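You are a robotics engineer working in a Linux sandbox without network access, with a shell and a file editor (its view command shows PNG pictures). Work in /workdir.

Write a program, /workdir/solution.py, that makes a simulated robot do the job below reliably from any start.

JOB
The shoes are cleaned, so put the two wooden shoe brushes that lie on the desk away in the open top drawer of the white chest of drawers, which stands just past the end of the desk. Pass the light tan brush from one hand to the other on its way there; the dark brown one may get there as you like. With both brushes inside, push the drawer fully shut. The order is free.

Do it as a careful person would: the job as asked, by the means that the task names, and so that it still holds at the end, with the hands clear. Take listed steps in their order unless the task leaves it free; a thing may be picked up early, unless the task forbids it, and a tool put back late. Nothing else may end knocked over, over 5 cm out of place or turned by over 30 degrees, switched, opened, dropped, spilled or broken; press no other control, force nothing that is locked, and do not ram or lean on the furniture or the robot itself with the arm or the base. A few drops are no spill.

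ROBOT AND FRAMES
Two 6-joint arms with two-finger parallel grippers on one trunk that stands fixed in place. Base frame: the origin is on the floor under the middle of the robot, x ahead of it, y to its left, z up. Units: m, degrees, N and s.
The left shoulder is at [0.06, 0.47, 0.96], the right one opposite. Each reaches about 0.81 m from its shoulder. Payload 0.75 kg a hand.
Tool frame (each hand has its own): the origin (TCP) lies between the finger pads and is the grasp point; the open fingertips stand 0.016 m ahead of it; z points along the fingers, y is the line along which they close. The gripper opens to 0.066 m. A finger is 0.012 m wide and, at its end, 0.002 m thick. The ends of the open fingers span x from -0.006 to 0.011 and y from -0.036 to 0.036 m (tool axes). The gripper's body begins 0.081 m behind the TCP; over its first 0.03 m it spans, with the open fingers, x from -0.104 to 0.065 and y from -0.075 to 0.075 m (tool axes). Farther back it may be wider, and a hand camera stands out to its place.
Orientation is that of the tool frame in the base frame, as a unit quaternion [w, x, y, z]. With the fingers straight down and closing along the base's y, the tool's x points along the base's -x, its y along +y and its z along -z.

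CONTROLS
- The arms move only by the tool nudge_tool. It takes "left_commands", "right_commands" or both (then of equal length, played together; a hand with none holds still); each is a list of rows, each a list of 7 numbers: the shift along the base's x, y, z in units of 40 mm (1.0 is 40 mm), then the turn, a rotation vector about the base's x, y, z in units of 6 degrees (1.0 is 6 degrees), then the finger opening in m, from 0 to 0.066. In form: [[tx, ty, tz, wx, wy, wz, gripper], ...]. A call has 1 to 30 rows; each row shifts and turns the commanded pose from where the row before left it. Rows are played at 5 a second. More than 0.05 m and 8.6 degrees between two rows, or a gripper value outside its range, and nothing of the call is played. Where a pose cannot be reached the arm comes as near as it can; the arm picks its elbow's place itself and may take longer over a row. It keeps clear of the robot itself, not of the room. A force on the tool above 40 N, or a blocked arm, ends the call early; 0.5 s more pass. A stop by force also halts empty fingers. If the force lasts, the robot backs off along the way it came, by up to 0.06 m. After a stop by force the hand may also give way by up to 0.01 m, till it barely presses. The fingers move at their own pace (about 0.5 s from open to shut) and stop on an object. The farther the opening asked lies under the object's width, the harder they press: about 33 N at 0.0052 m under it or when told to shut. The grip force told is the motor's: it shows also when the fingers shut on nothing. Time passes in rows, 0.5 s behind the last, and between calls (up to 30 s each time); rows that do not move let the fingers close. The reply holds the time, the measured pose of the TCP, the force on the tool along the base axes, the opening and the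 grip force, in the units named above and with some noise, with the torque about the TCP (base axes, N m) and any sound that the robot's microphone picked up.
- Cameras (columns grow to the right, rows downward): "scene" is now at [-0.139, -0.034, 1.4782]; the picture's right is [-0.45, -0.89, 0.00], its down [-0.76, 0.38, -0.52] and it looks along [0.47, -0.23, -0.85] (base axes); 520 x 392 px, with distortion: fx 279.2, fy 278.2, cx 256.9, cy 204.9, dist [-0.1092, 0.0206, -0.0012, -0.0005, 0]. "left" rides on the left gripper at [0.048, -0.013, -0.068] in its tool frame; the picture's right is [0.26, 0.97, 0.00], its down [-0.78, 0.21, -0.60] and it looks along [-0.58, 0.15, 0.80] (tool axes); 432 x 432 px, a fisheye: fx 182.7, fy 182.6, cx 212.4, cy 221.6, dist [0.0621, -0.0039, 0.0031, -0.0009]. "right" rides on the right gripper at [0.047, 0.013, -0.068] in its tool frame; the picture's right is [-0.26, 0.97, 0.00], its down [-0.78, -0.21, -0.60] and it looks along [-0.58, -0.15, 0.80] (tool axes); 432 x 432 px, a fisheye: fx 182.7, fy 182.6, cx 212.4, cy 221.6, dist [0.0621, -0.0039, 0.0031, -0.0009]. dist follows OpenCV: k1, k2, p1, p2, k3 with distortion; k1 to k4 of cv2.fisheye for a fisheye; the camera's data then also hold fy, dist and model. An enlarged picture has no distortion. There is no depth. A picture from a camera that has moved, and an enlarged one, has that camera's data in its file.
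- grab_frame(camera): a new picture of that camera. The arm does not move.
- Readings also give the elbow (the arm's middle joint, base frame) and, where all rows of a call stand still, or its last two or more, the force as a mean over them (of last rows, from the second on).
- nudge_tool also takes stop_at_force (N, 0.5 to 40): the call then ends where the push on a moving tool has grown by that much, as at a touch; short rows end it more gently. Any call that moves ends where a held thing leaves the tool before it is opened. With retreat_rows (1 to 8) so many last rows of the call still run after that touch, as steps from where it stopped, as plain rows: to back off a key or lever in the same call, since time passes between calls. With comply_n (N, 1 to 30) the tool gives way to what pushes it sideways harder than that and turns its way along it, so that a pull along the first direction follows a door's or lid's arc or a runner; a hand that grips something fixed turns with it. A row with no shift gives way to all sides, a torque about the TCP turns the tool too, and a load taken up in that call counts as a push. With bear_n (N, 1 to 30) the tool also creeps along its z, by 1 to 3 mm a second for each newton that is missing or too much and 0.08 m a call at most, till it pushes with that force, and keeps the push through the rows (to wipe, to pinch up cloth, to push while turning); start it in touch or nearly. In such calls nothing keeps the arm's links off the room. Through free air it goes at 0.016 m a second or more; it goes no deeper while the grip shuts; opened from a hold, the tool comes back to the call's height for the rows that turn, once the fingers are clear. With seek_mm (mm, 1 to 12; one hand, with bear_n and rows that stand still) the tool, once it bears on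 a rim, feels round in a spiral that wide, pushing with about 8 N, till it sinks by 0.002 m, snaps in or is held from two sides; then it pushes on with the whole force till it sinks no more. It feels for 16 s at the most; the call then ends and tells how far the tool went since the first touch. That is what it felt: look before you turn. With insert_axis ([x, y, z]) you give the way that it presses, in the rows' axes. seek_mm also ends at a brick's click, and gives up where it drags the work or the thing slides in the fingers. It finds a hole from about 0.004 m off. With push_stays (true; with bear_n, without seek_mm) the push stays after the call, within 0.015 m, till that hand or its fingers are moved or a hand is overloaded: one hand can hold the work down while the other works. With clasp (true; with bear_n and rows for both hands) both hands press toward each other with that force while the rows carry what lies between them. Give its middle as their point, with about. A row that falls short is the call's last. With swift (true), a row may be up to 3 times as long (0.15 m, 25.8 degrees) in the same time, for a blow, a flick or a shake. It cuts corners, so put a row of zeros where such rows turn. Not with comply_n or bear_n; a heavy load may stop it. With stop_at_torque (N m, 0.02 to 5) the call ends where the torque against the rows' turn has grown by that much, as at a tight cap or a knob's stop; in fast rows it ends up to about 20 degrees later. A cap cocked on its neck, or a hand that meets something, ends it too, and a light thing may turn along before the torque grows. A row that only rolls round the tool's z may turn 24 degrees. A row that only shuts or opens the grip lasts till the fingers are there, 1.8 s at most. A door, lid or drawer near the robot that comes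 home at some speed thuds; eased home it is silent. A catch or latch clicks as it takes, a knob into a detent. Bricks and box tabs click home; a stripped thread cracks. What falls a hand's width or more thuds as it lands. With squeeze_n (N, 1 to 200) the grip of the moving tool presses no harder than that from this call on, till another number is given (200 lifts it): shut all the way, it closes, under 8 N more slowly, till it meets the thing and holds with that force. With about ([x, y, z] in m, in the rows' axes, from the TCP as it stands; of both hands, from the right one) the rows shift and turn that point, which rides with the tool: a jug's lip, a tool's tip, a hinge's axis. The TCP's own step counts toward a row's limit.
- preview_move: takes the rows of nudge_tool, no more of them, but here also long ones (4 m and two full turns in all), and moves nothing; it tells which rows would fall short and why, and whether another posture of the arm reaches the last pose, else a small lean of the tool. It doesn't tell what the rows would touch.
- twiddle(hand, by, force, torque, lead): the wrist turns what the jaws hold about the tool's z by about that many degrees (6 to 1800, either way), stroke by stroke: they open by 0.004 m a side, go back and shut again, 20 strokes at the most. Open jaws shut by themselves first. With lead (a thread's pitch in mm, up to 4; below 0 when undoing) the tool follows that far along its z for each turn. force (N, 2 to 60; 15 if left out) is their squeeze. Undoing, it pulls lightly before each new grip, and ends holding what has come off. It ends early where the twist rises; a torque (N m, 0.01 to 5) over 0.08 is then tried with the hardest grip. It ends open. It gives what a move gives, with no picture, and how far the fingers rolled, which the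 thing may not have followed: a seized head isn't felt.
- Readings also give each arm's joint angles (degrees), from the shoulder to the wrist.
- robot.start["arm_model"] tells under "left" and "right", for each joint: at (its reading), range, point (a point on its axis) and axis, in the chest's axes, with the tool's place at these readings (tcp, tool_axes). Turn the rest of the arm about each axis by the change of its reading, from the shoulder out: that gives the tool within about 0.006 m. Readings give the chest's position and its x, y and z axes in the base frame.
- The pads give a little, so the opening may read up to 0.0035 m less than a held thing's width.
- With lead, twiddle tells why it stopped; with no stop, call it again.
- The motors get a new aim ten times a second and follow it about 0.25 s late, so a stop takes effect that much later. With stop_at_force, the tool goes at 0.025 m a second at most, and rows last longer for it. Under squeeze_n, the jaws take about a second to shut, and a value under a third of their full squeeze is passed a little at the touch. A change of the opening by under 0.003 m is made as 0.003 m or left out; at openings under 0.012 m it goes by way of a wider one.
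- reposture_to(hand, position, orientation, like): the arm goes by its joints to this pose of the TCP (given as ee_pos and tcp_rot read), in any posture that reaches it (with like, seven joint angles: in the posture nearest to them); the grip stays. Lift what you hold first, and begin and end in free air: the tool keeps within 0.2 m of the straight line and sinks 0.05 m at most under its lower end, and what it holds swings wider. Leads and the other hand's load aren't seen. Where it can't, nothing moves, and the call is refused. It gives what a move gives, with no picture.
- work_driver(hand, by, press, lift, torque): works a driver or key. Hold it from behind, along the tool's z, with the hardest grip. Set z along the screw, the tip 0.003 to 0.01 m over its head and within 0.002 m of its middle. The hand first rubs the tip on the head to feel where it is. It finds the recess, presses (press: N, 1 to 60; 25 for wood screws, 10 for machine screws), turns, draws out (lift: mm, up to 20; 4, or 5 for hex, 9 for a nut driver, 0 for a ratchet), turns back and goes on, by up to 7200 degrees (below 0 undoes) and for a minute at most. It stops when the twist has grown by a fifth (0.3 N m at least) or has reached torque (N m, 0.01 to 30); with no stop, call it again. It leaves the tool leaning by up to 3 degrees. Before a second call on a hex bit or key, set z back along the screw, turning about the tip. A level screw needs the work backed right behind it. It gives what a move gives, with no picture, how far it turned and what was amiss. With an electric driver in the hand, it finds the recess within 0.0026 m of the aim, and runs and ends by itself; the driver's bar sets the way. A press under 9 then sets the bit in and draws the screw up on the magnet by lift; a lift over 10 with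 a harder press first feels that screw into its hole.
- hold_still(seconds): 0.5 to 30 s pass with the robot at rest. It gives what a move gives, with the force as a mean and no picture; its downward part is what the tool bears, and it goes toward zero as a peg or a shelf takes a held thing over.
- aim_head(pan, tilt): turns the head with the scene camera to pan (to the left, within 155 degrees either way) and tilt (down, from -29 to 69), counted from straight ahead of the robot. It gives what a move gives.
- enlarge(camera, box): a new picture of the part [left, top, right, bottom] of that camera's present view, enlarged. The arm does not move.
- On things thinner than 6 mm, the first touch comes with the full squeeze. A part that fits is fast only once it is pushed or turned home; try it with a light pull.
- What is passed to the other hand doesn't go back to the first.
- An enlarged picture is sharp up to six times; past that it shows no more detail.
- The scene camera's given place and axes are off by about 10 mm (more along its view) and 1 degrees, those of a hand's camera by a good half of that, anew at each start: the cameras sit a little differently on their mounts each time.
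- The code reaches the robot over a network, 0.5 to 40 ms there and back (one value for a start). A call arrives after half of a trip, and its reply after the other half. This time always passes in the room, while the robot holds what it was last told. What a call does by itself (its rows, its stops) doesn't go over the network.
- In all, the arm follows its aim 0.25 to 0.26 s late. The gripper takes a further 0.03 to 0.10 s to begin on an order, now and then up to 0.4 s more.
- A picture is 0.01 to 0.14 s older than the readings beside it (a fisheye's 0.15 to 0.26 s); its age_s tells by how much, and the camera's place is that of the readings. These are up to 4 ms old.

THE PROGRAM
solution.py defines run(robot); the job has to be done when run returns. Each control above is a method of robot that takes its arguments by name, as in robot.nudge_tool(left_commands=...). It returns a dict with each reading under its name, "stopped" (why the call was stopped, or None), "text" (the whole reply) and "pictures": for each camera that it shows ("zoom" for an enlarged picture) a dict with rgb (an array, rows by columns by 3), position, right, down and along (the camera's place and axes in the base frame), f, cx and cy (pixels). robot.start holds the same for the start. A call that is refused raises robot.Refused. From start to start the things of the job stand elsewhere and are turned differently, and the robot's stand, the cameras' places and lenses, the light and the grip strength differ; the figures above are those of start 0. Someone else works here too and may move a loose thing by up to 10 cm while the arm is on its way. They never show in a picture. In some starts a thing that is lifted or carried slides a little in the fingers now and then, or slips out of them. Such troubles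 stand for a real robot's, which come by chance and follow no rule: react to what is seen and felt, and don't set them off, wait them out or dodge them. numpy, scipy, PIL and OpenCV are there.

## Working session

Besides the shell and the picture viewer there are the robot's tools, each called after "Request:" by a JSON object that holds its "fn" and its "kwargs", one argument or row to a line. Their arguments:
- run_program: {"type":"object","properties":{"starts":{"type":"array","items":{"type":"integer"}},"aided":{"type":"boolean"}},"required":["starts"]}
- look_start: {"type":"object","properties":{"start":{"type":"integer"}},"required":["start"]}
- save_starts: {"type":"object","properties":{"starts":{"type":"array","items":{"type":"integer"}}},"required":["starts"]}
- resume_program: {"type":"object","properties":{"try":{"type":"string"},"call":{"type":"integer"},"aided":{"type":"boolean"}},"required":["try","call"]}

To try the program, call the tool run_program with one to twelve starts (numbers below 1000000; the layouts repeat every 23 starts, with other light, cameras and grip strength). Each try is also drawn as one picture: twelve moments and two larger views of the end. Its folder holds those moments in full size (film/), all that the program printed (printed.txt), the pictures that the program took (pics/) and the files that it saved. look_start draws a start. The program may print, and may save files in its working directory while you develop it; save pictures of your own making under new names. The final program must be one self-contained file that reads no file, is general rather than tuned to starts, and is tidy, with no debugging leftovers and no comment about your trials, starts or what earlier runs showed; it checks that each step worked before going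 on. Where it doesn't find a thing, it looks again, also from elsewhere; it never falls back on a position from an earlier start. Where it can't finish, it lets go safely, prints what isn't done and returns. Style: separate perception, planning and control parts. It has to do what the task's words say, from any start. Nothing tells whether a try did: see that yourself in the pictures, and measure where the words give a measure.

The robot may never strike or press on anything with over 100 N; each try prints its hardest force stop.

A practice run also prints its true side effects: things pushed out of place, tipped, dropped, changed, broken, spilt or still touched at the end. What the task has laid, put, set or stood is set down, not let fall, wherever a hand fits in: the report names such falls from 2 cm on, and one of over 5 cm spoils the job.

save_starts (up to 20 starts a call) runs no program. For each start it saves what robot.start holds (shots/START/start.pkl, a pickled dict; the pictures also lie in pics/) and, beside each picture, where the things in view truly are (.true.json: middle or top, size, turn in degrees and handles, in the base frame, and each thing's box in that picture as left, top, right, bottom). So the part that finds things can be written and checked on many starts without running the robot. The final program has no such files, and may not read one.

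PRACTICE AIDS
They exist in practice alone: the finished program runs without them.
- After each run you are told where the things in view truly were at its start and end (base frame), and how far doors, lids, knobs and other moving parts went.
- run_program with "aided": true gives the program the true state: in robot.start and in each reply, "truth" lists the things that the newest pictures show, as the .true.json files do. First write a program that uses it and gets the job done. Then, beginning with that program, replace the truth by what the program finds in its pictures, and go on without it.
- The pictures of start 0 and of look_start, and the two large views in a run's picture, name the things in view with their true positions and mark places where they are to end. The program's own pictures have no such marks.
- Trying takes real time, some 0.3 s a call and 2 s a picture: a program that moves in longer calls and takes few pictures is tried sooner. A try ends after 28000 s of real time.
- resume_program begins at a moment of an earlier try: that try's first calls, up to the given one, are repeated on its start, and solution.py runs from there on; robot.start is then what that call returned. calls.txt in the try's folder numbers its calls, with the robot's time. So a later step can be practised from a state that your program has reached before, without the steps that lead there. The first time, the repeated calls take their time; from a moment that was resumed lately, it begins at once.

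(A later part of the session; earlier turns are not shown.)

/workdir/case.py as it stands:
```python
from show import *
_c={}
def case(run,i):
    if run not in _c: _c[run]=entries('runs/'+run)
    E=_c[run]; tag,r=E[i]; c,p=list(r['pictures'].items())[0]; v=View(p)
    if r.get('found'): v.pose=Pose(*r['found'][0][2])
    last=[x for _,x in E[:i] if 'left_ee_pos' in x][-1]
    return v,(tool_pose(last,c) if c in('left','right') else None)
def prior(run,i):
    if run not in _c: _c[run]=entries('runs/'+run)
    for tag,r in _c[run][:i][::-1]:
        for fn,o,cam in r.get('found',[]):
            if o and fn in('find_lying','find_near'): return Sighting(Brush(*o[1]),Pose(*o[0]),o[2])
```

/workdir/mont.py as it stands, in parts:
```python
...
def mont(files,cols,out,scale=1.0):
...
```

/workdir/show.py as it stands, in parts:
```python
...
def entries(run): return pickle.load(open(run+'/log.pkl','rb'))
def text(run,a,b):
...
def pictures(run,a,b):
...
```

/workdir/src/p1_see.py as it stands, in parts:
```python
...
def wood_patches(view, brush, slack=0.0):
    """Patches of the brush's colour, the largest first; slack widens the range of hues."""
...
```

Request:
{"fn": "run_program", "kwargs": {
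  "starts": [2,4,5,6,7,8,9,10,17,18,21,22],
  "aided": true
}}

```text
start 2: the program ran to its end; ended at 225 s after 142 calls; force stops 0; side effects: none; picture: runs/014_start2/film.png
truly, at the start (base frame, m): horsehair buffing brush middle [0.49, -0.375, 0.768], turned -77.0 degrees; top chest drawer inside top [0.01, -0.901, 0.692], turned 180.0 degrees; crepe suede brush middle [0.659, 0.386, 0.766], turned -61.0 degrees; top chest drawer middle [0.01, -0.841, 0.723], slid to 0.2 (shut 0.0, open 0.343); lint roller middle [0.568, 0.133, 0.776], turned 0.0 degrees; high-necked striped top middle [0.621, -0.12, 0.765], its own corners (two of the hem, then the upper outer ends) [[0.805, -0.271, 0.752], [0.528, -0.25, 0.756], [0.68, -0.3, 0.759], [0.557, -0.299, 0.757]], the middle of its top edge [0.619, -0.275, 0.76], 33% lying open; lint roller drum middle [0.625, 0.133, 0.776], turned to 0.0 degrees (shut 0.0, open 360.0)
truly, at the end (base frame, m): crepe suede brush middle [0.045, -1.013, 0.708], turned -1.0 degrees; top chest drawer middle [0.01, -1.041, 0.723], slid to -0.0 (shut 0.0, open 0.343)
truly, parts that move: top chest drawer slides from 0 (shut) to 343 (open) mm: 200 at the start, -0 to 226.8 on the way, -0 at the end; lint roller drum turns from 0 (shut) to 360 (open) degrees: 0 at the start, 0 to 0 on the way, 0 at the end; desk lamp switch slides from 0 (shut) to 2 (open) mm: -0 at the start, -0 to -0 on the way, -0 at the end; second chest drawer slides from 0 (shut) to 343 (open) mm: 0 at the start, 0 to 0 on the way, 0 at the end; third chest drawer slides from 0 (shut) to 343 (open) mm: 0 at the start, 0 to 0 on the way, 0 at the end
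plan dark [ 0.5   -0.375  0.771] -74 0 (0, 0, 0) True
plan ligh [0.658 0.381 0.768] -58 0 (40, 0, 0) True
Setback: the light tan brush has been moved
plan ligh [0.626 0.32  0.765] -48 0 (40, 0, 0) True
shut at 0.0059
Both brushes are in the drawer and it is shut.

start 4: the program ran to its end; ended at 202 s after 130 calls; force stops 0; side effects: none; picture: runs/014_start4/film.png
truly, at the start (base frame, m): horsehair buffing brush middle [0.714, -0.345, 0.768], turned -30.0 degrees; top chest drawer inside top [0.11, -0.851, 0.692], turned 180.0 degrees; crepe suede brush middle [0.731, 0.541, 0.766], turned -133.0 degrees; top chest drawer middle [0.11, -0.791, 0.723], slid to 0.2 (shut 0.0, open 0.343)
truly, at the end (base frame, m): crepe suede brush middle [0.158, -0.963, 0.708], turned 180.0 degrees; top chest drawer middle [0.11, -0.991, 0.723], slid to -0.0 (shut 0.0, open 0.343)
truly, parts that move: top chest drawer slides from 0 (shut) to 343 (open) mm: 200 at the start, -0 to 231.6 on the way, -0 at the end; desk lamp switch slides from 0 (shut) to 2 (open) mm: -0 at the start, -0 to -0 on the way, -0 at the end; second chest drawer slides from 0 (shut) to 343 (open) mm: 0 at the start, 0 to 0 on the way, 0 at the end; lint roller drum turns from 0 (shut) to 360 (open) degrees: 0 at the start, 0 to 0 on the way, 0 at the end
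plan dark [ 0.715 -0.343  0.761] -35 0 (40, 0, 0) True
plan ligh [0.738 0.544 0.773] 45 0 (40, 0, 0) True
shut at -0.0039
Both brushes are in the drawer and it is shut.

start 5: the program ran to its end; ended at 203 s after 138 calls; force stops 0; side effects: none; picture: runs/014_start5/film.png
truly, at the start (base frame, m): horsehair buffing brush middle [0.638, -0.338, 0.768], turned 94.0 degrees; top chest drawer inside top [0.06, -0.851, 0.692], turned 180.0 degrees; crepe suede brush middle [0.696, 0.476, 0.766], turned 145.0 degrees; top chest drawer middle [0.06, -0.791, 0.723], slid to 0.2 (shut 0.0, open 0.343); lint roller middle [0.618, 0.183, 0.776], turned 0.0 degrees
truly, at the end (base frame, m): crepe suede brush middle [0.107, -0.969, 0.708], turned 180.0 degrees; top chest drawer middle [0.06, -0.991, 0.723], slid to -0.0 (shut 0.0, open 0.343)
truly, parts that move: top chest drawer slides from 0 (shut) to 343 (open) mm: 200 at the start, -0 to 230.9 on the way, -0 at the end; desk lamp switch slides from 0 (shut) to 2 (open) mm: -0 at the start, -0 to -0 on the way, -0 at the end; lint roller drum turns from 0 (shut) to 360 (open) degrees: 0 at the start, 0 to 0 on the way, 0 at the end; second chest drawer slides from 0 (shut) to 343 (open) mm: 0 at the start, 0 to 0 on the way, 0 at the end; third chest drawer slides from 0 (shut) to 343 (open) mm: 0 at the start, 0 to 0 on the way, 0 at the end
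plan dark [ 0.64  -0.335  0.768] 96 0 (0, -5, 0) True
plan ligh [0.694 0.476 0.765] -36 0 (40, 0, 0) True
shut at 0.001
Both brushes are in the drawer and it is shut.

start 6: the program ran to its end; ended at 196 s after 132 calls; force stops 0; side effects: none; picture: runs/014_start6/film.png
truly, at the start (base frame, m): horsehair buffing brush middle [0.566, -0.424, 0.768], turned -4.0 degrees; top chest drawer inside top [0.01, -0.901, 0.692], turned 180.0 degrees; crepe suede brush middle [0.587, 0.513, 0.766], turned 139.0 degrees; top chest drawer middle [0.01, -0.841, 0.723], slid to 0.2 (shut 0.0, open 0.343); lint roller middle [0.568, 0.133, 0.776], turned 0.0 degrees
truly, at the end (base frame, m): crepe suede brush middle [0.059, -1.014, 0.708], turned -180.0 degrees; top chest drawer middle [0.01, -1.041, 0.723], slid to -0.0 (shut 0.0, open 0.343)
truly, parts that move: top chest drawer slides from 0 (shut) to 343 (open) mm: 200 at the start, -0 to 234.5 on the way, -0 at the end; desk lamp switch slides from 0 (shut) to 2 (open) mm: -0 at the start, -0 to -0 on the way, -0 at the end; lint roller drum turns from 0 (shut) to 360 (open) degrees: 0 at the start, 0 to 0 on the way, 0 at the end; second chest drawer slides from 0 (shut) to 343 (open) mm: 0 at the start, 0 to 0 on the way, 0 at the end
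plan dark [ 0.564 -0.423  0.759] -6 0 (0, 0, 0) True
plan ligh [0.585 0.517 0.765] -40 0 (40, 0, 0) True
shut at 0.0066
Both brushes are in the drawer and it is shut.

start 7: the program ran to its end; ended at 200 s after 138 calls; force stops 0; side effects: none; picture: runs/014_start7/film.png
truly, at the start (base frame, m): horsehair buffing brush middle [0.563, -0.373, 0.768], turned 9.0 degrees; top chest drawer inside top [0.06, -0.851, 0.692], turned 180.0 degrees; crepe suede brush middle [0.547, 0.433, 0.766], turned 94.0 degrees; top chest drawer middle [0.06, -0.791, 0.723], slid to 0.2 (shut 0.0, open 0.343); lint roller middle [0.618, 0.183, 0.776], turned 0.0 degrees
truly, at the end (base frame, m): crepe suede brush middle [0.11, -0.962, 0.708], turned -180.0 degrees; top chest drawer middle [0.06, -0.991, 0.723], slid to -0.0 (shut 0.0, open 0.343)
truly, parts that move: top chest drawer slides from 0 (shut) to 343 (open) mm: 200 at the start, -0 to 231.5 on the way, -0 at the end; desk lamp switch slides from 0 (shut) to 2 (open) mm: -0 at the start, -0 to -0 on the way, -0 at the end; lint roller drum turns from 0 (shut) to 360 (open) degrees: 0 at the start, 0 to 0 on the way, 0 at the end; second chest drawer slides from 0 (shut) to 343 (open) mm: 0 at the start, 0 to 0 on the way, 0 at the end
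plan dark [ 0.566 -0.369  0.765] 8 0 (0, 0, 0) True
plan ligh [0.553 0.434 0.771] -85 0 (40, 0, 0) True
shut at -0.0062
Both brushes are in the drawer and it is shut.

start 8: the program ran to its end; ended at 190 s after 131 calls; force stops 0; side effects: none; picture: runs/014_start8/film.png
truly, at the start (base frame, m): horsehair buffing brush middle [0.704, -0.312, 0.768], turned -140.0 degrees; top chest drawer inside top [0.16, -0.851, 0.692], turned 180.0 degrees; crepe suede brush middle [0.756, 0.565, 0.766], turned 170.0 degrees; top chest drawer middle [0.16, -0.791, 0.723], slid to 0.2 (shut 0.0, open 0.343)
truly, at the end (base frame, m): crepe suede brush middle [0.203, -0.959, 0.708], turned -180.0 degrees; top chest drawer middle [0.16, -0.991, 0.723], slid to -0.0 (shut 0.0, open 0.343)
truly, parts that move: top chest drawer slides from 0 (shut) to 343 (open) mm: 200 at the start, -0 to 229.8 on the way, -0 at the end; desk lamp switch slides from 0 (shut) to 2 (open) mm: -0 at the start, -0 to -0 on the way, -0 at the end; second chest drawer slides from 0 (shut) to 343 (open) mm: 0 at the start, 0 to 0 on the way, 0 at the end; lint roller drum turns from 0 (shut) to 360 (open) degrees: 0 at the start, 0 to 0 on the way, 0 at the end
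plan dark [ 0.713 -0.309  0.763] 37 0 (25, 0, 0) True
plan ligh [0.764 0.574 0.768] -15 0 (40, 0, 0) True
shut at 0.0004
Both brushes are in the drawer and it is shut.

start 9: the program ran to its end; ended at 189 s after 127 calls; force stops 0; side effects: none; picture: runs/014_start9/film.png
truly, at the start (base frame, m): horsehair buffing brush middle [0.561, -0.355, 0.768], turned 74.0 degrees; top chest drawer inside top [0.06, -0.851, 0.692], turned 180.0 degrees; crepe suede brush middle [0.669, 0.561, 0.766], turned -179.0 degrees; top chest drawer middle [0.06, -0.791, 0.723], slid to 0.2 (shut 0.0, open 0.343)
truly, at the end (base frame, m): crepe suede brush middle [0.11, -0.957, 0.708], turned -180.0 degrees; top chest drawer middle [0.06, -0.991, 0.723], slid to -0.0 (shut 0.0, open 0.343)
truly, parts that move: top chest drawer slides from 0 (shut) to 343 (open) mm: 200 at the start, -0 to 227.6 on the way, -0 at the end; desk lamp switch slides from 0 (shut) to 2 (open) mm: -0 at the start, -0 to -0 on the way, -0 at the end; second chest drawer slides from 0 (shut) to 343 (open) mm: 0 at the start, 0 to 0 on the way, 0 at the end; lint roller drum turns from 0 (shut) to 360 (open) degrees: 0 at the start, 0 to 0 on the way, 0 at the end
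plan dark [ 0.559 -0.353  0.765] 69 0 (0, 0, 0) True
plan ligh [0.658 0.56  0.76 ] 0 0 (25, 0, 0) True
shut at -0.0077
Both brushes are in the drawer and it is shut.

start 10: the program ran to its end; ended at 188 s after 131 calls; force stops 0; side effects: none; picture: runs/014_start10/film.png
truly, at the start (base frame, m): horsehair buffing brush middle [0.689, -0.329, 0.768], turned 176.0 degrees; top chest drawer inside top [0.16, -0.851, 0.692], turned 180.0 degrees; crepe suede brush middle [0.654, 0.53, 0.766], turned -102.0 degrees; top chest drawer middle [0.16, -0.791, 0.723], slid to 0.2 (shut 0.0, open 0.343)
truly, at the end (base frame, m): crepe suede brush middle [0.203, -0.96, 0.708], turned 178.0 degrees; top chest drawer middle [0.16, -0.991, 0.723], slid to -0.0 (shut 0.0, open 0.343)
truly, parts that move: top chest drawer slides from 0 (shut) to 343 (open) mm: 200 at the start, -0 to 231 on the way, -0 at the end; desk lamp switch slides from 0 (shut) to 2 (open) mm: -0 at the start, -0 to -0 on the way, -0 at the end; lint roller drum turns from 0 (shut) to 360 (open) degrees: 0 at the start, 0 to 0 on the way, 0 at the end; second chest drawer slides from 0 (shut) to 343 (open) mm: 0 at the start, 0 to 0 on the way, 0 at the end
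plan dark [ 0.693 -0.33   0.758] -2 0 (20, 0, 0) True
plan ligh [0.654 0.527 0.765] 80 0 (35, 0, 0) True
shut at 0.0059
Both brushes are in the drawer and it is shut.

start 17: the program ran to its end; ended at 215 s after 142 calls; force stops 0; side effects: none; picture: runs/014_start17/film.png
truly, at the start (base frame, m): horsehair buffing brush middle [0.614, -0.351, 0.768], turned -70.0 degrees; top chest drawer inside top [0.06, -0.851, 0.692], turned 180.0 degrees; crepe suede brush middle [0.698, 0.391, 0.766], turned -51.0 degrees; top chest drawer middle [0.06, -0.791, 0.723], slid to 0.2 (shut 0.0, open 0.343); lint roller middle [0.618, 0.183, 0.776], turned 0.0 degrees
truly, at the end (base frame, m): crepe suede brush middle [0.107, -0.96, 0.708], turned 0.0 degrees; top chest drawer middle [0.06, -0.991, 0.723], slid to -0.0 (shut 0.0, open 0.343)
truly, parts that move: top chest drawer slides from 0 (shut) to 343 (open) mm: 200 at the start, -0 to 230.6 on the way, -0 at the end; desk lamp switch slides from 0 (shut) to 2 (open) mm: -0 at the start, -0 to -0 on the way, -0 at the end; second chest drawer slides from 0 (shut) to 343 (open) mm: 0 at the start, 0 to 0 on the way, 0 at the end; lint roller drum turns from 0 (shut) to 360 (open) degrees: 0 at the start, 0 to 0 on the way, 0 at the end
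plan dark [ 0.616 -0.351  0.767] -69 0 (0, 0, 0) True
Setback: the dark brown brush has been moved
plan dark [ 0.641 -0.331  0.766] -70 0 (0, 5, 0) True
plan ligh [0.696 0.387 0.769] -50 0 (40, 0, 0) True
shut at 0.0007
Both brushes are in the drawer and it is shut.

start 18: the program ran to its end; ended at 193 s after 127 calls; force stops 0; side effects: none; picture: runs/014_start18/film.png
truly, at the start (base frame, m): horsehair buffing brush middle [0.613, -0.31, 0.768], turned 46.0 degrees; top chest drawer inside top [0.06, -0.851, 0.692], turned 180.0 degrees; crepe suede brush middle [0.617, 0.418, 0.766], turned 77.0 degrees; top chest drawer middle [0.06, -0.791, 0.723], slid to 0.2 (shut 0.0, open 0.343); lint roller middle [0.618, 0.183, 0.776], turned 0.0 degrees; high-necked striped top middle [0.671, -0.07, 0.765], its own corners (two of the hem, then the upper outer ends) [[0.855, -0.221, 0.752], [0.578, -0.2, 0.756], [0.73, -0.25, 0.759], [0.607, -0.249, 0.757]], the middle of its top edge [0.669, -0.225, 0.76], 33% lying open
truly, at the end (base frame, m): crepe suede brush middle [0.1, -0.958, 0.708], turned 0.0 degrees; top chest drawer middle [0.06, -0.991, 0.723], slid to -0.0 (shut 0.0, open 0.343)
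truly, parts that move: top chest drawer slides from 0 (shut) to 343 (open) mm: 200 at the start, -0 to 229.7 on the way, -0 at the end; desk lamp switch slides from 0 (shut) to 2 (open) mm: -0 at the start, -0 to -0 on the way, -0 at the end; second chest drawer slides from 0 (shut) to 343 (open) mm: 0 at the start, 0 to 0 on the way, 0 at the end; lint roller drum turns from 0 (shut) to 360 (open) degrees: 0 at the start, 0 to 0 on the way, 0 at the end
plan dark [ 0.617 -0.308  0.763] 50 0 (5, 0, 0) True
plan ligh [0.624 0.415 0.77 ] 80 0 (35, 0, 0) True
shut at -0.0104
Both brushes are in the drawer and it is shut.

start 21: the program ran to its end; ended at 210 s after 138 calls; force stops 0; side effects: none; picture: runs/014_start21/film.png
truly, at the start (base frame, m): horsehair buffing brush middle [0.638, -0.352, 0.768], turned 57.0 degrees; top chest drawer inside top [0.06, -0.851, 0.692], turned 180.0 degrees; crepe suede brush middle [0.538, 0.594, 0.766], turned 90.0 degrees; top chest drawer middle [0.06, -0.791, 0.723], slid to 0.2 (shut 0.0, open 0.343); lint roller middle [0.618, 0.183, 0.776], turned 0.0 degrees
truly, at the end (base frame, m): crepe suede brush middle [0.109, -0.962, 0.708], turned 1.0 degrees; top chest drawer middle [0.06, -0.991, 0.723], slid to -0.0 (shut 0.0, open 0.343)
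truly, parts that move: top chest drawer slides from 0 (shut) to 343 (open) mm: 200 at the start, -0 to 229.9 on the way, -0 at the end; desk lamp switch slides from 0 (shut) to 2 (open) mm: -0 at the start, -0 to -0 on the way, -0 at the end; second chest drawer slides from 0 (shut) to 343 (open) mm: 0 at the start, 0 to 0 on the way, 0 at the end; lint roller drum turns from 0 (shut) to 360 (open) degrees: 0 at the start, 0 to 0 on the way, 0 at the end
plan dark [ 0.643 -0.35   0.774] 55 0 (10, 0, 0) True
plan ligh [0.542 0.593 0.766] 99 0 (40, 0, 0) True
shut at -0.0246
Both brushes are in the drawer and it is shut.

start 22: the program ran to its end; ended at 196 s after 126 calls; force stops 0; side effects: none; picture: runs/014_start22/film.png
truly, at the start (base frame, m): horsehair buffing brush middle [0.702, -0.351, 0.768], turned 11.0 degrees; top chest drawer inside top [0.06, -0.851, 0.692], turned 180.0 degrees; crepe suede brush middle [0.656, 0.504, 0.766], turned -46.0 degrees; top chest drawer middle [0.06, -0.791, 0.723], slid to 0.2 (shut 0.0, open 0.343); lint roller middle [0.618, 0.183, 0.776], turned 0.0 degrees
truly, at the end (base frame, m): crepe suede brush middle [0.105, -0.957, 0.708], turned 0.0 degrees; top chest drawer middle [0.06, -0.991, 0.723], slid to -0.0 (shut 0.0, open 0.343)
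truly, parts that move: top chest drawer slides from 0 (shut) to 343 (open) mm: 200 at the start, -0 to 230.5 on the way, -0 at the end; desk lamp switch slides from 0 (shut) to 2 (open) mm: -0 at the start, -0 to -0 on the way, -0 at the end; second chest drawer slides from 0 (shut) to 343 (open) mm: 0 at the start, 0 to 0 on the way, 0 at the end; lint roller drum turns from 0 (shut) to 360 (open) degrees: 0 at the start, 0 to 0 on the way, 0 at the end; third chest drawer slides from 0 (shut) to 343 (open) mm: 0 at the start, 0 to 0 on the way, 0 at the end
plan dark [ 0.709 -0.351  0.761] 11 0 (20, 0, 0) True
plan ligh [0.655 0.501 0.77 ] -45 0 (40, 0, 0) True
shut at -0.0025
Both brushes are in the drawer and it is shut.
```

View /workdir/runs/014_start21/film.png

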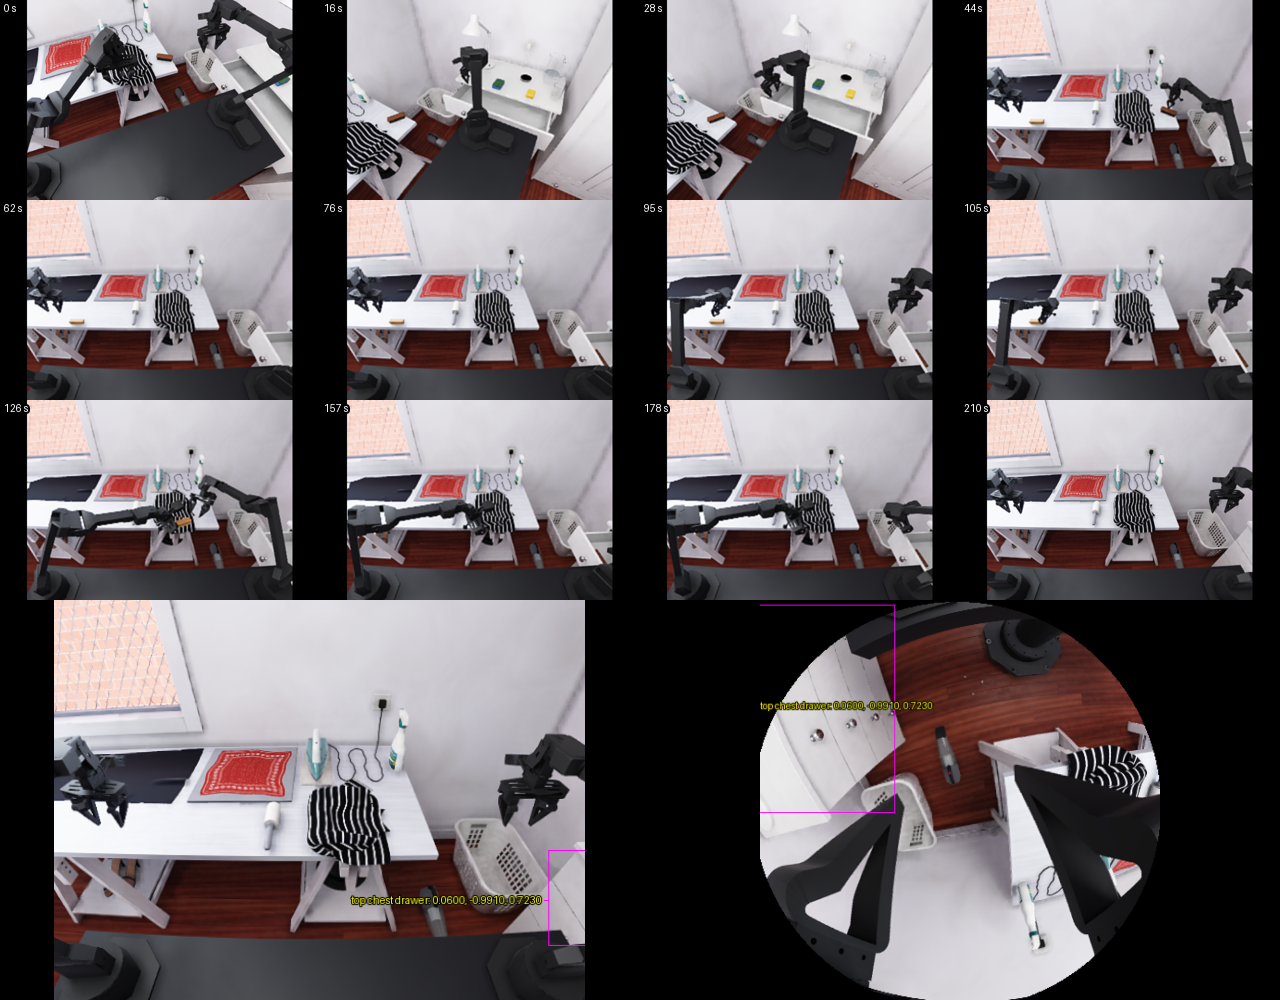

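```bash
cd /workdir && python3 show.py 014_start21 108 140 | cut -c1-220; cat > chk.py <<'EOF'
"""for aided dev runs: true place of the brushes when last seen, low scores, stops"""
from show import *
import sys
for a in sys.argv[1:]:
  for run in sorted(glob.glob('runs/'+a)):
    E=entries(run); known={}; low=[]; stops=[]
    for i,(tag,r) in enumerate(E):
        for t in r.get('truth',[]): known[t['name'][:5]]=t
        for fn,o,cam in r.get('found',[]):
            if o is None: low.append(f'{i}:{fn[5:]}:None')
            elif fn!='find_chest' and o[2]<0.8: low.append(f'{i}:{fn[5:]}:{o[2]:.2f}')
        if r.get('stopped'): stops.append(f"{i}:{tag.split(':')[1][:22]}")
    print(run[5:],[(k,np.round(known[k]['centre'],3).tolist()) for k in('horse','crepe') if k in known],low,stops)
EOF
python3 chk.py '014*'
```

```text
108 travel<stow r n11 d[-177 -48 -3] p[139 -736 935] o33.2 g23 F[7 -13 0] q[125 -9 66 -62]
110 look<check_hold<stow find_held ligh r0 [107 -736 924] h-1 pitch3 s0.97 chest [70 -899 6] o0.230 q0.99
111 steer<lay_down<stow r n1 d[-2 -3 0] p[136 -740 935] o33.2 g23 F[5 -14 0] q[125 -10 65 -62]
112 lay_down<stow r n7 d[ 1 3 -121] p[138 -738 823] o33.2 g24 F[1 -2 7] q[135 -13 41 -56]
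113 feel_towards<lay_down<stow r n17 d[0 0 -83] p[136 -737 739] o33.2 g24 F[0 1 7] q[136 -22 24 -46]
114 steer<lay_down<stow r n1 d[0 -2 -7] p[134 -735 732] o33.2 g24 F[-3 7 9] q[136 -24 23 -43]
115 steer<lay_down<stow r n1 d[2 -4 0] p[137 -740 731] o33.2 g23 F[-4 8 8] q[136 -25 23 -43]
116 lay_down<stow r n3 d[0 1 -13] p[137 -740 718] o33.2 g24 F[-3 6 8] q[135 -27 21 -40]
117 fingers<release<lay_down r n2 d[0 0 0] p[138 -740 718] o66.0 g0 F[-3 5 7] q[135 -29 21 -39]
118 rise<lay_down<stow r n10 d[-1 4 233] p[138 -736 940] o66.0 g0 F[1 -1 -10] q[124 -10 67 -62]
119 travel<spot_in_drawer<stow r n6 d[-33 0 0] p[107 -738 946] o66.0 g0 F[2 -14 1] q[126 1 65 -80]
121 look<spot_in_drawer<stow find_lying ligh r0 [105 -753 715] h-1 pitch-0 s0.99 T[109 -732 708] 1
122 travel<shut_drawer r n30 d[134 69 -20] p[240 -669 932] o66.0 g0 F[-5 2 1] q[128 -27 70 36]
123 travel<shut_drawer r n24 d[106 109 0] p[346 -560 932] o66.0 g0 F[0 -2 5] q[130 -50 72 130]
125 look<shut_drawer<_run_code chest [64 -841 -1] o0.220 q0.74
126 fingers<shut_drawer r n2 d[0 0 0] p[346 -560 931] o0.0 g20 F[-4 -2 2] q[130 -50 72 130]
127 shut_drawer<_run_code r n5 d[-6 21 -144] p[338 -541 791] o0.0 g20 F[-1 -1 6] q[134 -59 56 157]
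128 steer<shut_drawer r n2 d[1 -24 -5] p[342 -561 786] o0.0 g20 F[4 2 7] q[134 -64 53 157]
129 steer<shut_drawer r n1 d[-3 -4 1] p[338 -566 784] o0.0 g20 F[6 3 1] q[135 -64 52 157]
130 steer<shut_drawer r n14 d[ 1 -209 2] p[337 -770 784] o0.0 g20 F[-9 10 8] q[128 -94 39 146]
131 feel_towards<shut_drawer r n30 d[1 -73 1] p[337 -830 784] o0.0 g20 F[0 -1 2] q[120 -95 35 139] STOP stopped in row 28 (right hand): the force on the t
132 feel_towards<shut_drawer r n15 d[1 -35 2] p[338 -829 784] o0.0 g20 F[3 0 2] q[120 -96 35 140] STOP stopped in row 4 (right hand): the force on the to
133 shut_drawer<_run_code r n7 d[1 90 143] p[336 -742 919] o0.0 g20 F[0 -2 -10] q[127 -64 47 110]
134 fingers<shut_drawer r n2 d[0 0 0] p[336 -741 920] o65.6 g0 F[0 -2 -10] q[127 -63 48 110]
135 fingers<release<recover r n2 d[0 0 0] p[336 -741 921] o65.6 g0 F[0 -2 -9] q[127 -63 48 110]
136 fingers<release<recover l n2 d[0 0 0] p[349 0 953] o66.0 g0 F[0 0 0] q[84 9 46 -14]
137 travel<park<let_go r n29 d[21 269 123] p[363 -475 1046] o65.6 g0 F[2 -1 -9] q[104 0 87 -1]
138 travel<park<let_go l n18 d[8 524 92] p[363 522 1049] o66.0 g0 F[13 3 2] q[102 2 88 -11]
014_start10 [('horse', [0.368, -0.967, 0.709]), ('crepe', [0.203, -0.96, 0.708])] [] ['124:feel_towards<shut_draw', '125:feel_towards<shut_draw']
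014_start17 [('horse', [0.268, -0.964, 0.709]), ('crepe', [0.107, -0.96, 0.708])] [] ['135:feel_towards<shut_draw', '136:feel_towards<shut_draw']
014_start18 [('horse', [0.262, -0.965, 0.709]), ('crepe', [0.1, -0.958, 0.708])] [] ['120:feel_towards<shut_draw', '121:feel_towards<shut_draw']
014_start2 [('horse', [0.211, -1.015, 0.709]), ('crepe', [0.045, -1.013, 0.708])] [] ['135:feel_towards<shut_draw', '136:feel_towards<shut_draw']
014_start21 [('horse', [0.272, -0.959, 0.709]), ('crepe', [0.109, -0.962, 0.708])] ['73:lying:0.69', '73:near:0.69', '78:lying:0.62', '78:near:0.63', '82:near:0.58', '86:held:0.56', '89:held:0.74'] ['131:feel_towards<shut_draw', '132:feel_towards<shut_draw']
014_start22 [('horse', [0.269, -0.962, 0.709]), ('crepe', [0.105, -0.957, 0.708])] ['26:lying:0.78'] ['119:feel_towards<shut_draw', '120:feel_towards<shut_draw']
014_start4 [('horse', [0.321, -0.961, 0.709]), ('crepe', [0.158, -0.963, 0.708])] ['42:near:0.74', '46:held:None', '50:held:0.78'] ['123:feel_towards<shut_draw', '124:feel_towards<shut_draw']
014_start5 [('horse', [0.268, -0.963, 0.709]), ('crepe', [0.107, -0.969, 0.708])] ['45:held:0.61'] ['131:feel_towards<shut_draw', '132:feel_towards<shut_draw']
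014_start6 [('horse', [0.219, -1.016, 0.709]), ('crepe', [0.059, -1.014, 0.708])] [] ['125:feel_towards<shut_draw', '126:feel_towards<shut_draw']
014_start7 [('horse', [0.268, -0.963, 0.709]), ('crepe', [0.11, -0.962, 0.708])] [] ['131:feel_towards<shut_draw', '132:feel_towards<shut_draw']
014_start8 [('horse', [0.371, -0.963, 0.709]), ('crepe', [0.203, -0.959, 0.708])] ['46:held:0.70', '62:lying:0.51'] ['124:feel_towards<shut_draw', '125:feel_towards<shut_draw']
014_start9 [('horse', [0.269, -0.958, 0.709]), ('crepe', [0.11, -0.957, 0.708])] [] ['120:feel_towards<shut_draw', '121:feel_towards<shut_draw']
```

```bash
cd /workdir && cat > pk.py <<'EOF'
"""python3 pk.py cols scale run:i,i,i ... : chosen pictures, raw beside outlined"""
from show import *
import sys
ims=[]
for a in sys.argv[3:]:
    run,idx=a.split(':'); E=entries('runs/'+run)
    for i in map(int,idx.split(',')):
        text('runs/'+run,i,i)
        ims+=pictures('runs/'+run,i,i)
mont(ims,int(sys.argv[1]),'v/a.png',float(sys.argv[2]))
EOF
python3 pk.py 4 0.9 014_start21:73,78,82,86 014_start4:42,46 014_start5:45 014_start8:62
```

```text
73 look<look_again<straddle find_lying ligh r0 [532 584 758] h-85 pitch3 s0.69 T[538 594 766] 90 find_near ligh r0 [532 590 758] h95 pitch-5 s0.69 T[538 594 766] 90
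78 look<look_again<straddle find_lying ligh r0 [530 582 758] h-85 pitch2 s0.62 T[538 594 766] 90 find_near ligh r0 [530 582 758] h95 pitch-2 s0.63 T[538 594 766] 90
82 look<straddle<pick find_near ligh r0 [527 577 755] h96 pitch-0 s0.58 T[538 594 766] 90
86 look<check_hold<pick find_held ligh r0 [526 575 913] h88 pitch-0 s0.56
42 look<straddle<pick find_near dark r0 [712 -348 762] h-33 pitch-6 s0.74 T[714 -345 768] -30
46 look<check_hold<pick find_held:None
45 look<check_hold<pick find_held dark r0 [626 -344 899] h97 pitch4 s0.61
62 scene_views<search_desk<survey find_lying ligh r0 [741 518 765] h169 pitch0 s0.51 T[756 565 766] 170
```

View /workdir/v/a.png

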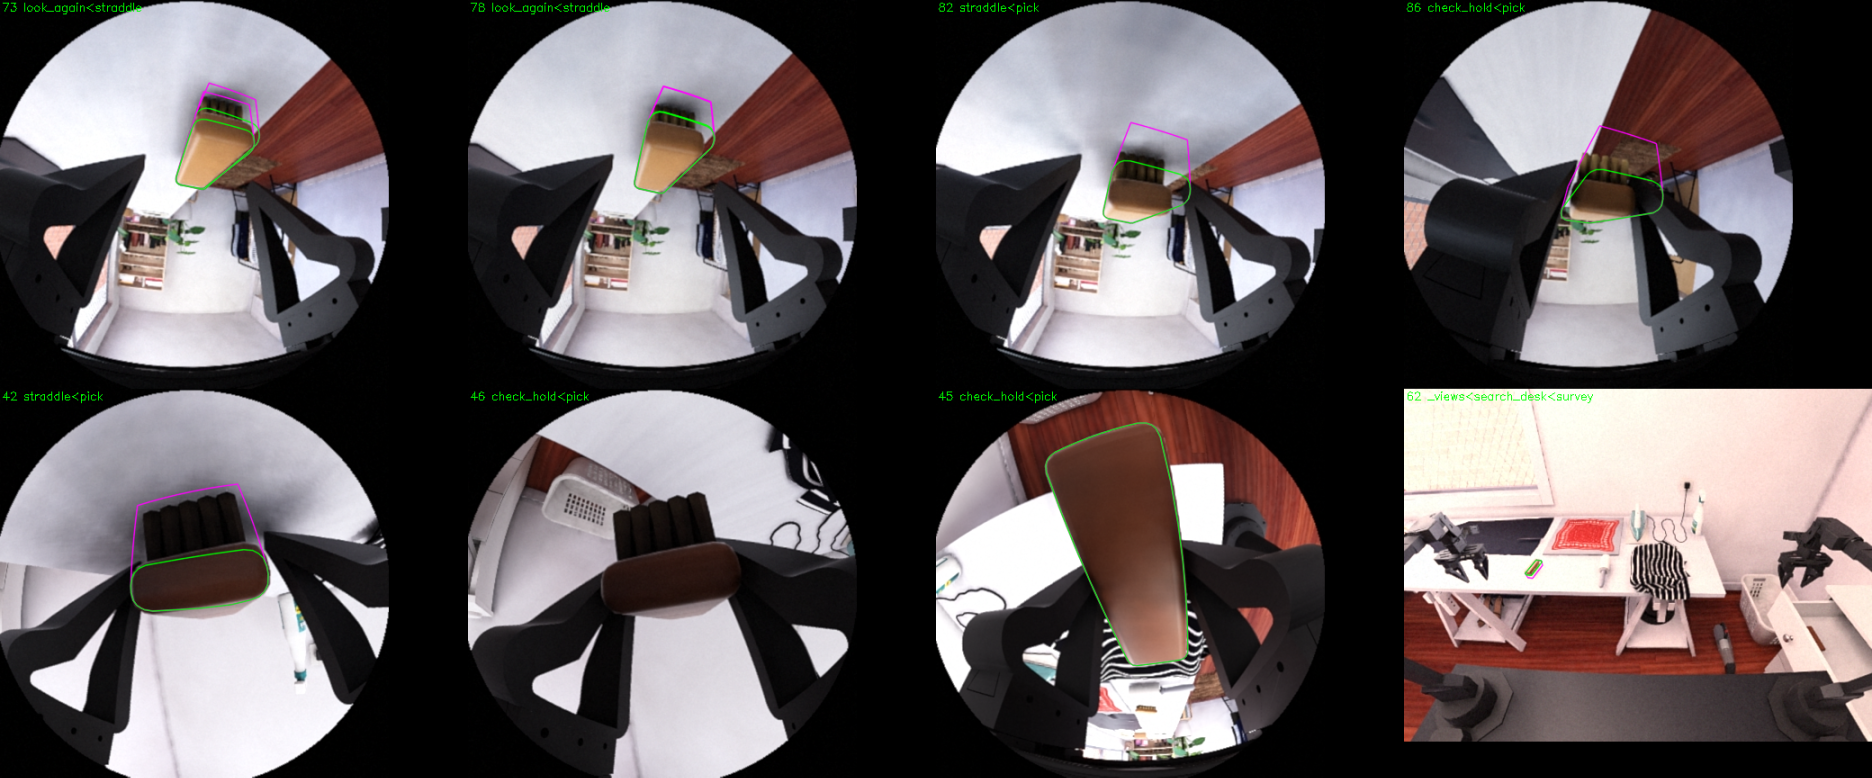

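```bash
cd /workdir && cat > mk.py <<'EOF'
from case import *
import sys
ims=[]
for a in sys.argv[1:]:
    run,idx=a.split(':')
    for i in map(int,idx.split(',')):
        v,T=case(run,i); pr=prior(run,i); im=v.rgb[...,::-1].copy(); raw=im.copy()
        for p in wood_patches(v,pr.brush._replace(roll=0),0.06):
            cv2.drawContours(im,cv2.findContours(p.mask,cv2.RETR_EXTERNAL,cv2.CHAIN_APPROX_NONE)[0],-1,(0,255,0),1)
        ims+=[raw[60:280,140:360],im[60:280,140:360]]
mont(ims,4,'v/a.png',2)
EOF
python3 mk.py 014_start21:73,78,82,86
```

```text
(no output)
```

View /workdir/v/a.png

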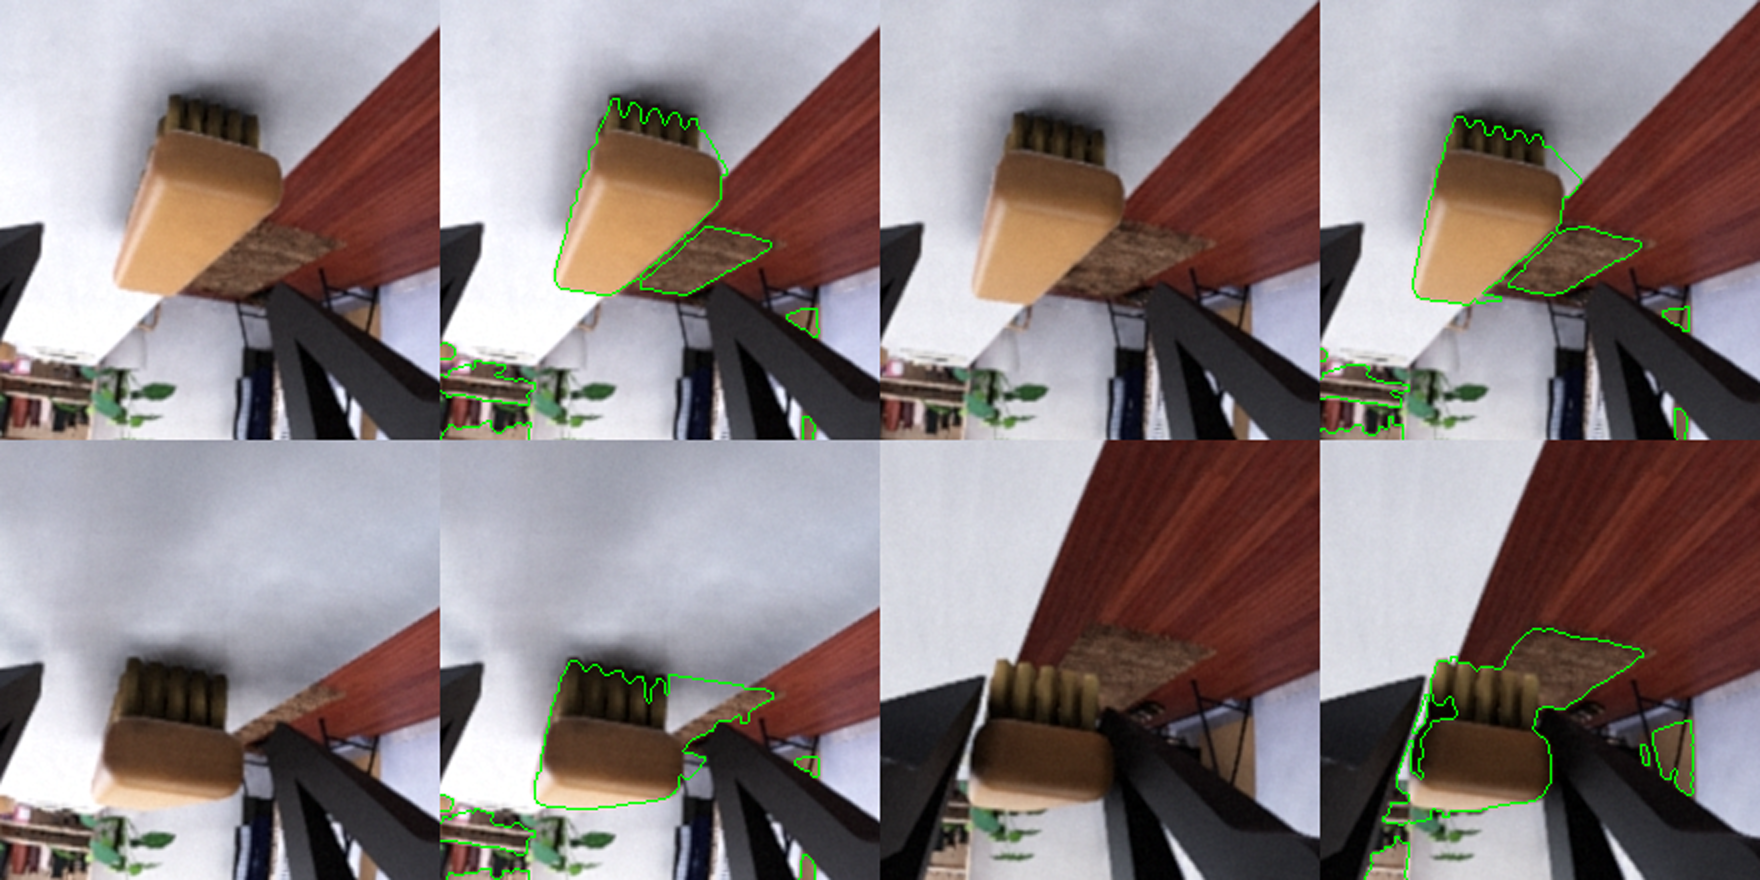

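```bash
cd /workdir && cat > hu.py <<'EOF'
from case import *
import sys
ims=[]
for a in sys.argv[1:]:
    run,idx=a.split(':')
    for i in map(int,idx.split(',')):
        v,T=case(run,i); r,g,b=cv2.split(cv2.GaussianBlur(v.colours,(0,0),1.5))
        hue=(g-b)/np.maximum(r-b,1); sat=(r-b)/np.maximum(r,1)
        for x,lo,hi in((hue,0.1,0.7),(sat,0.2,0.8)):
            im=cv2.applyColorMap((np.clip((x-lo)/(hi-lo),0,1)*255).astype(np.uint8),cv2.COLORMAP_JET); im[sat<0.16]=255
            ims+=[im[60:280,140:360]]
mont(ims,4,'v/a.png',1.5)
EOF
python3 hu.py 014_start21:73,78,82,86
```

```text
(no output)
```

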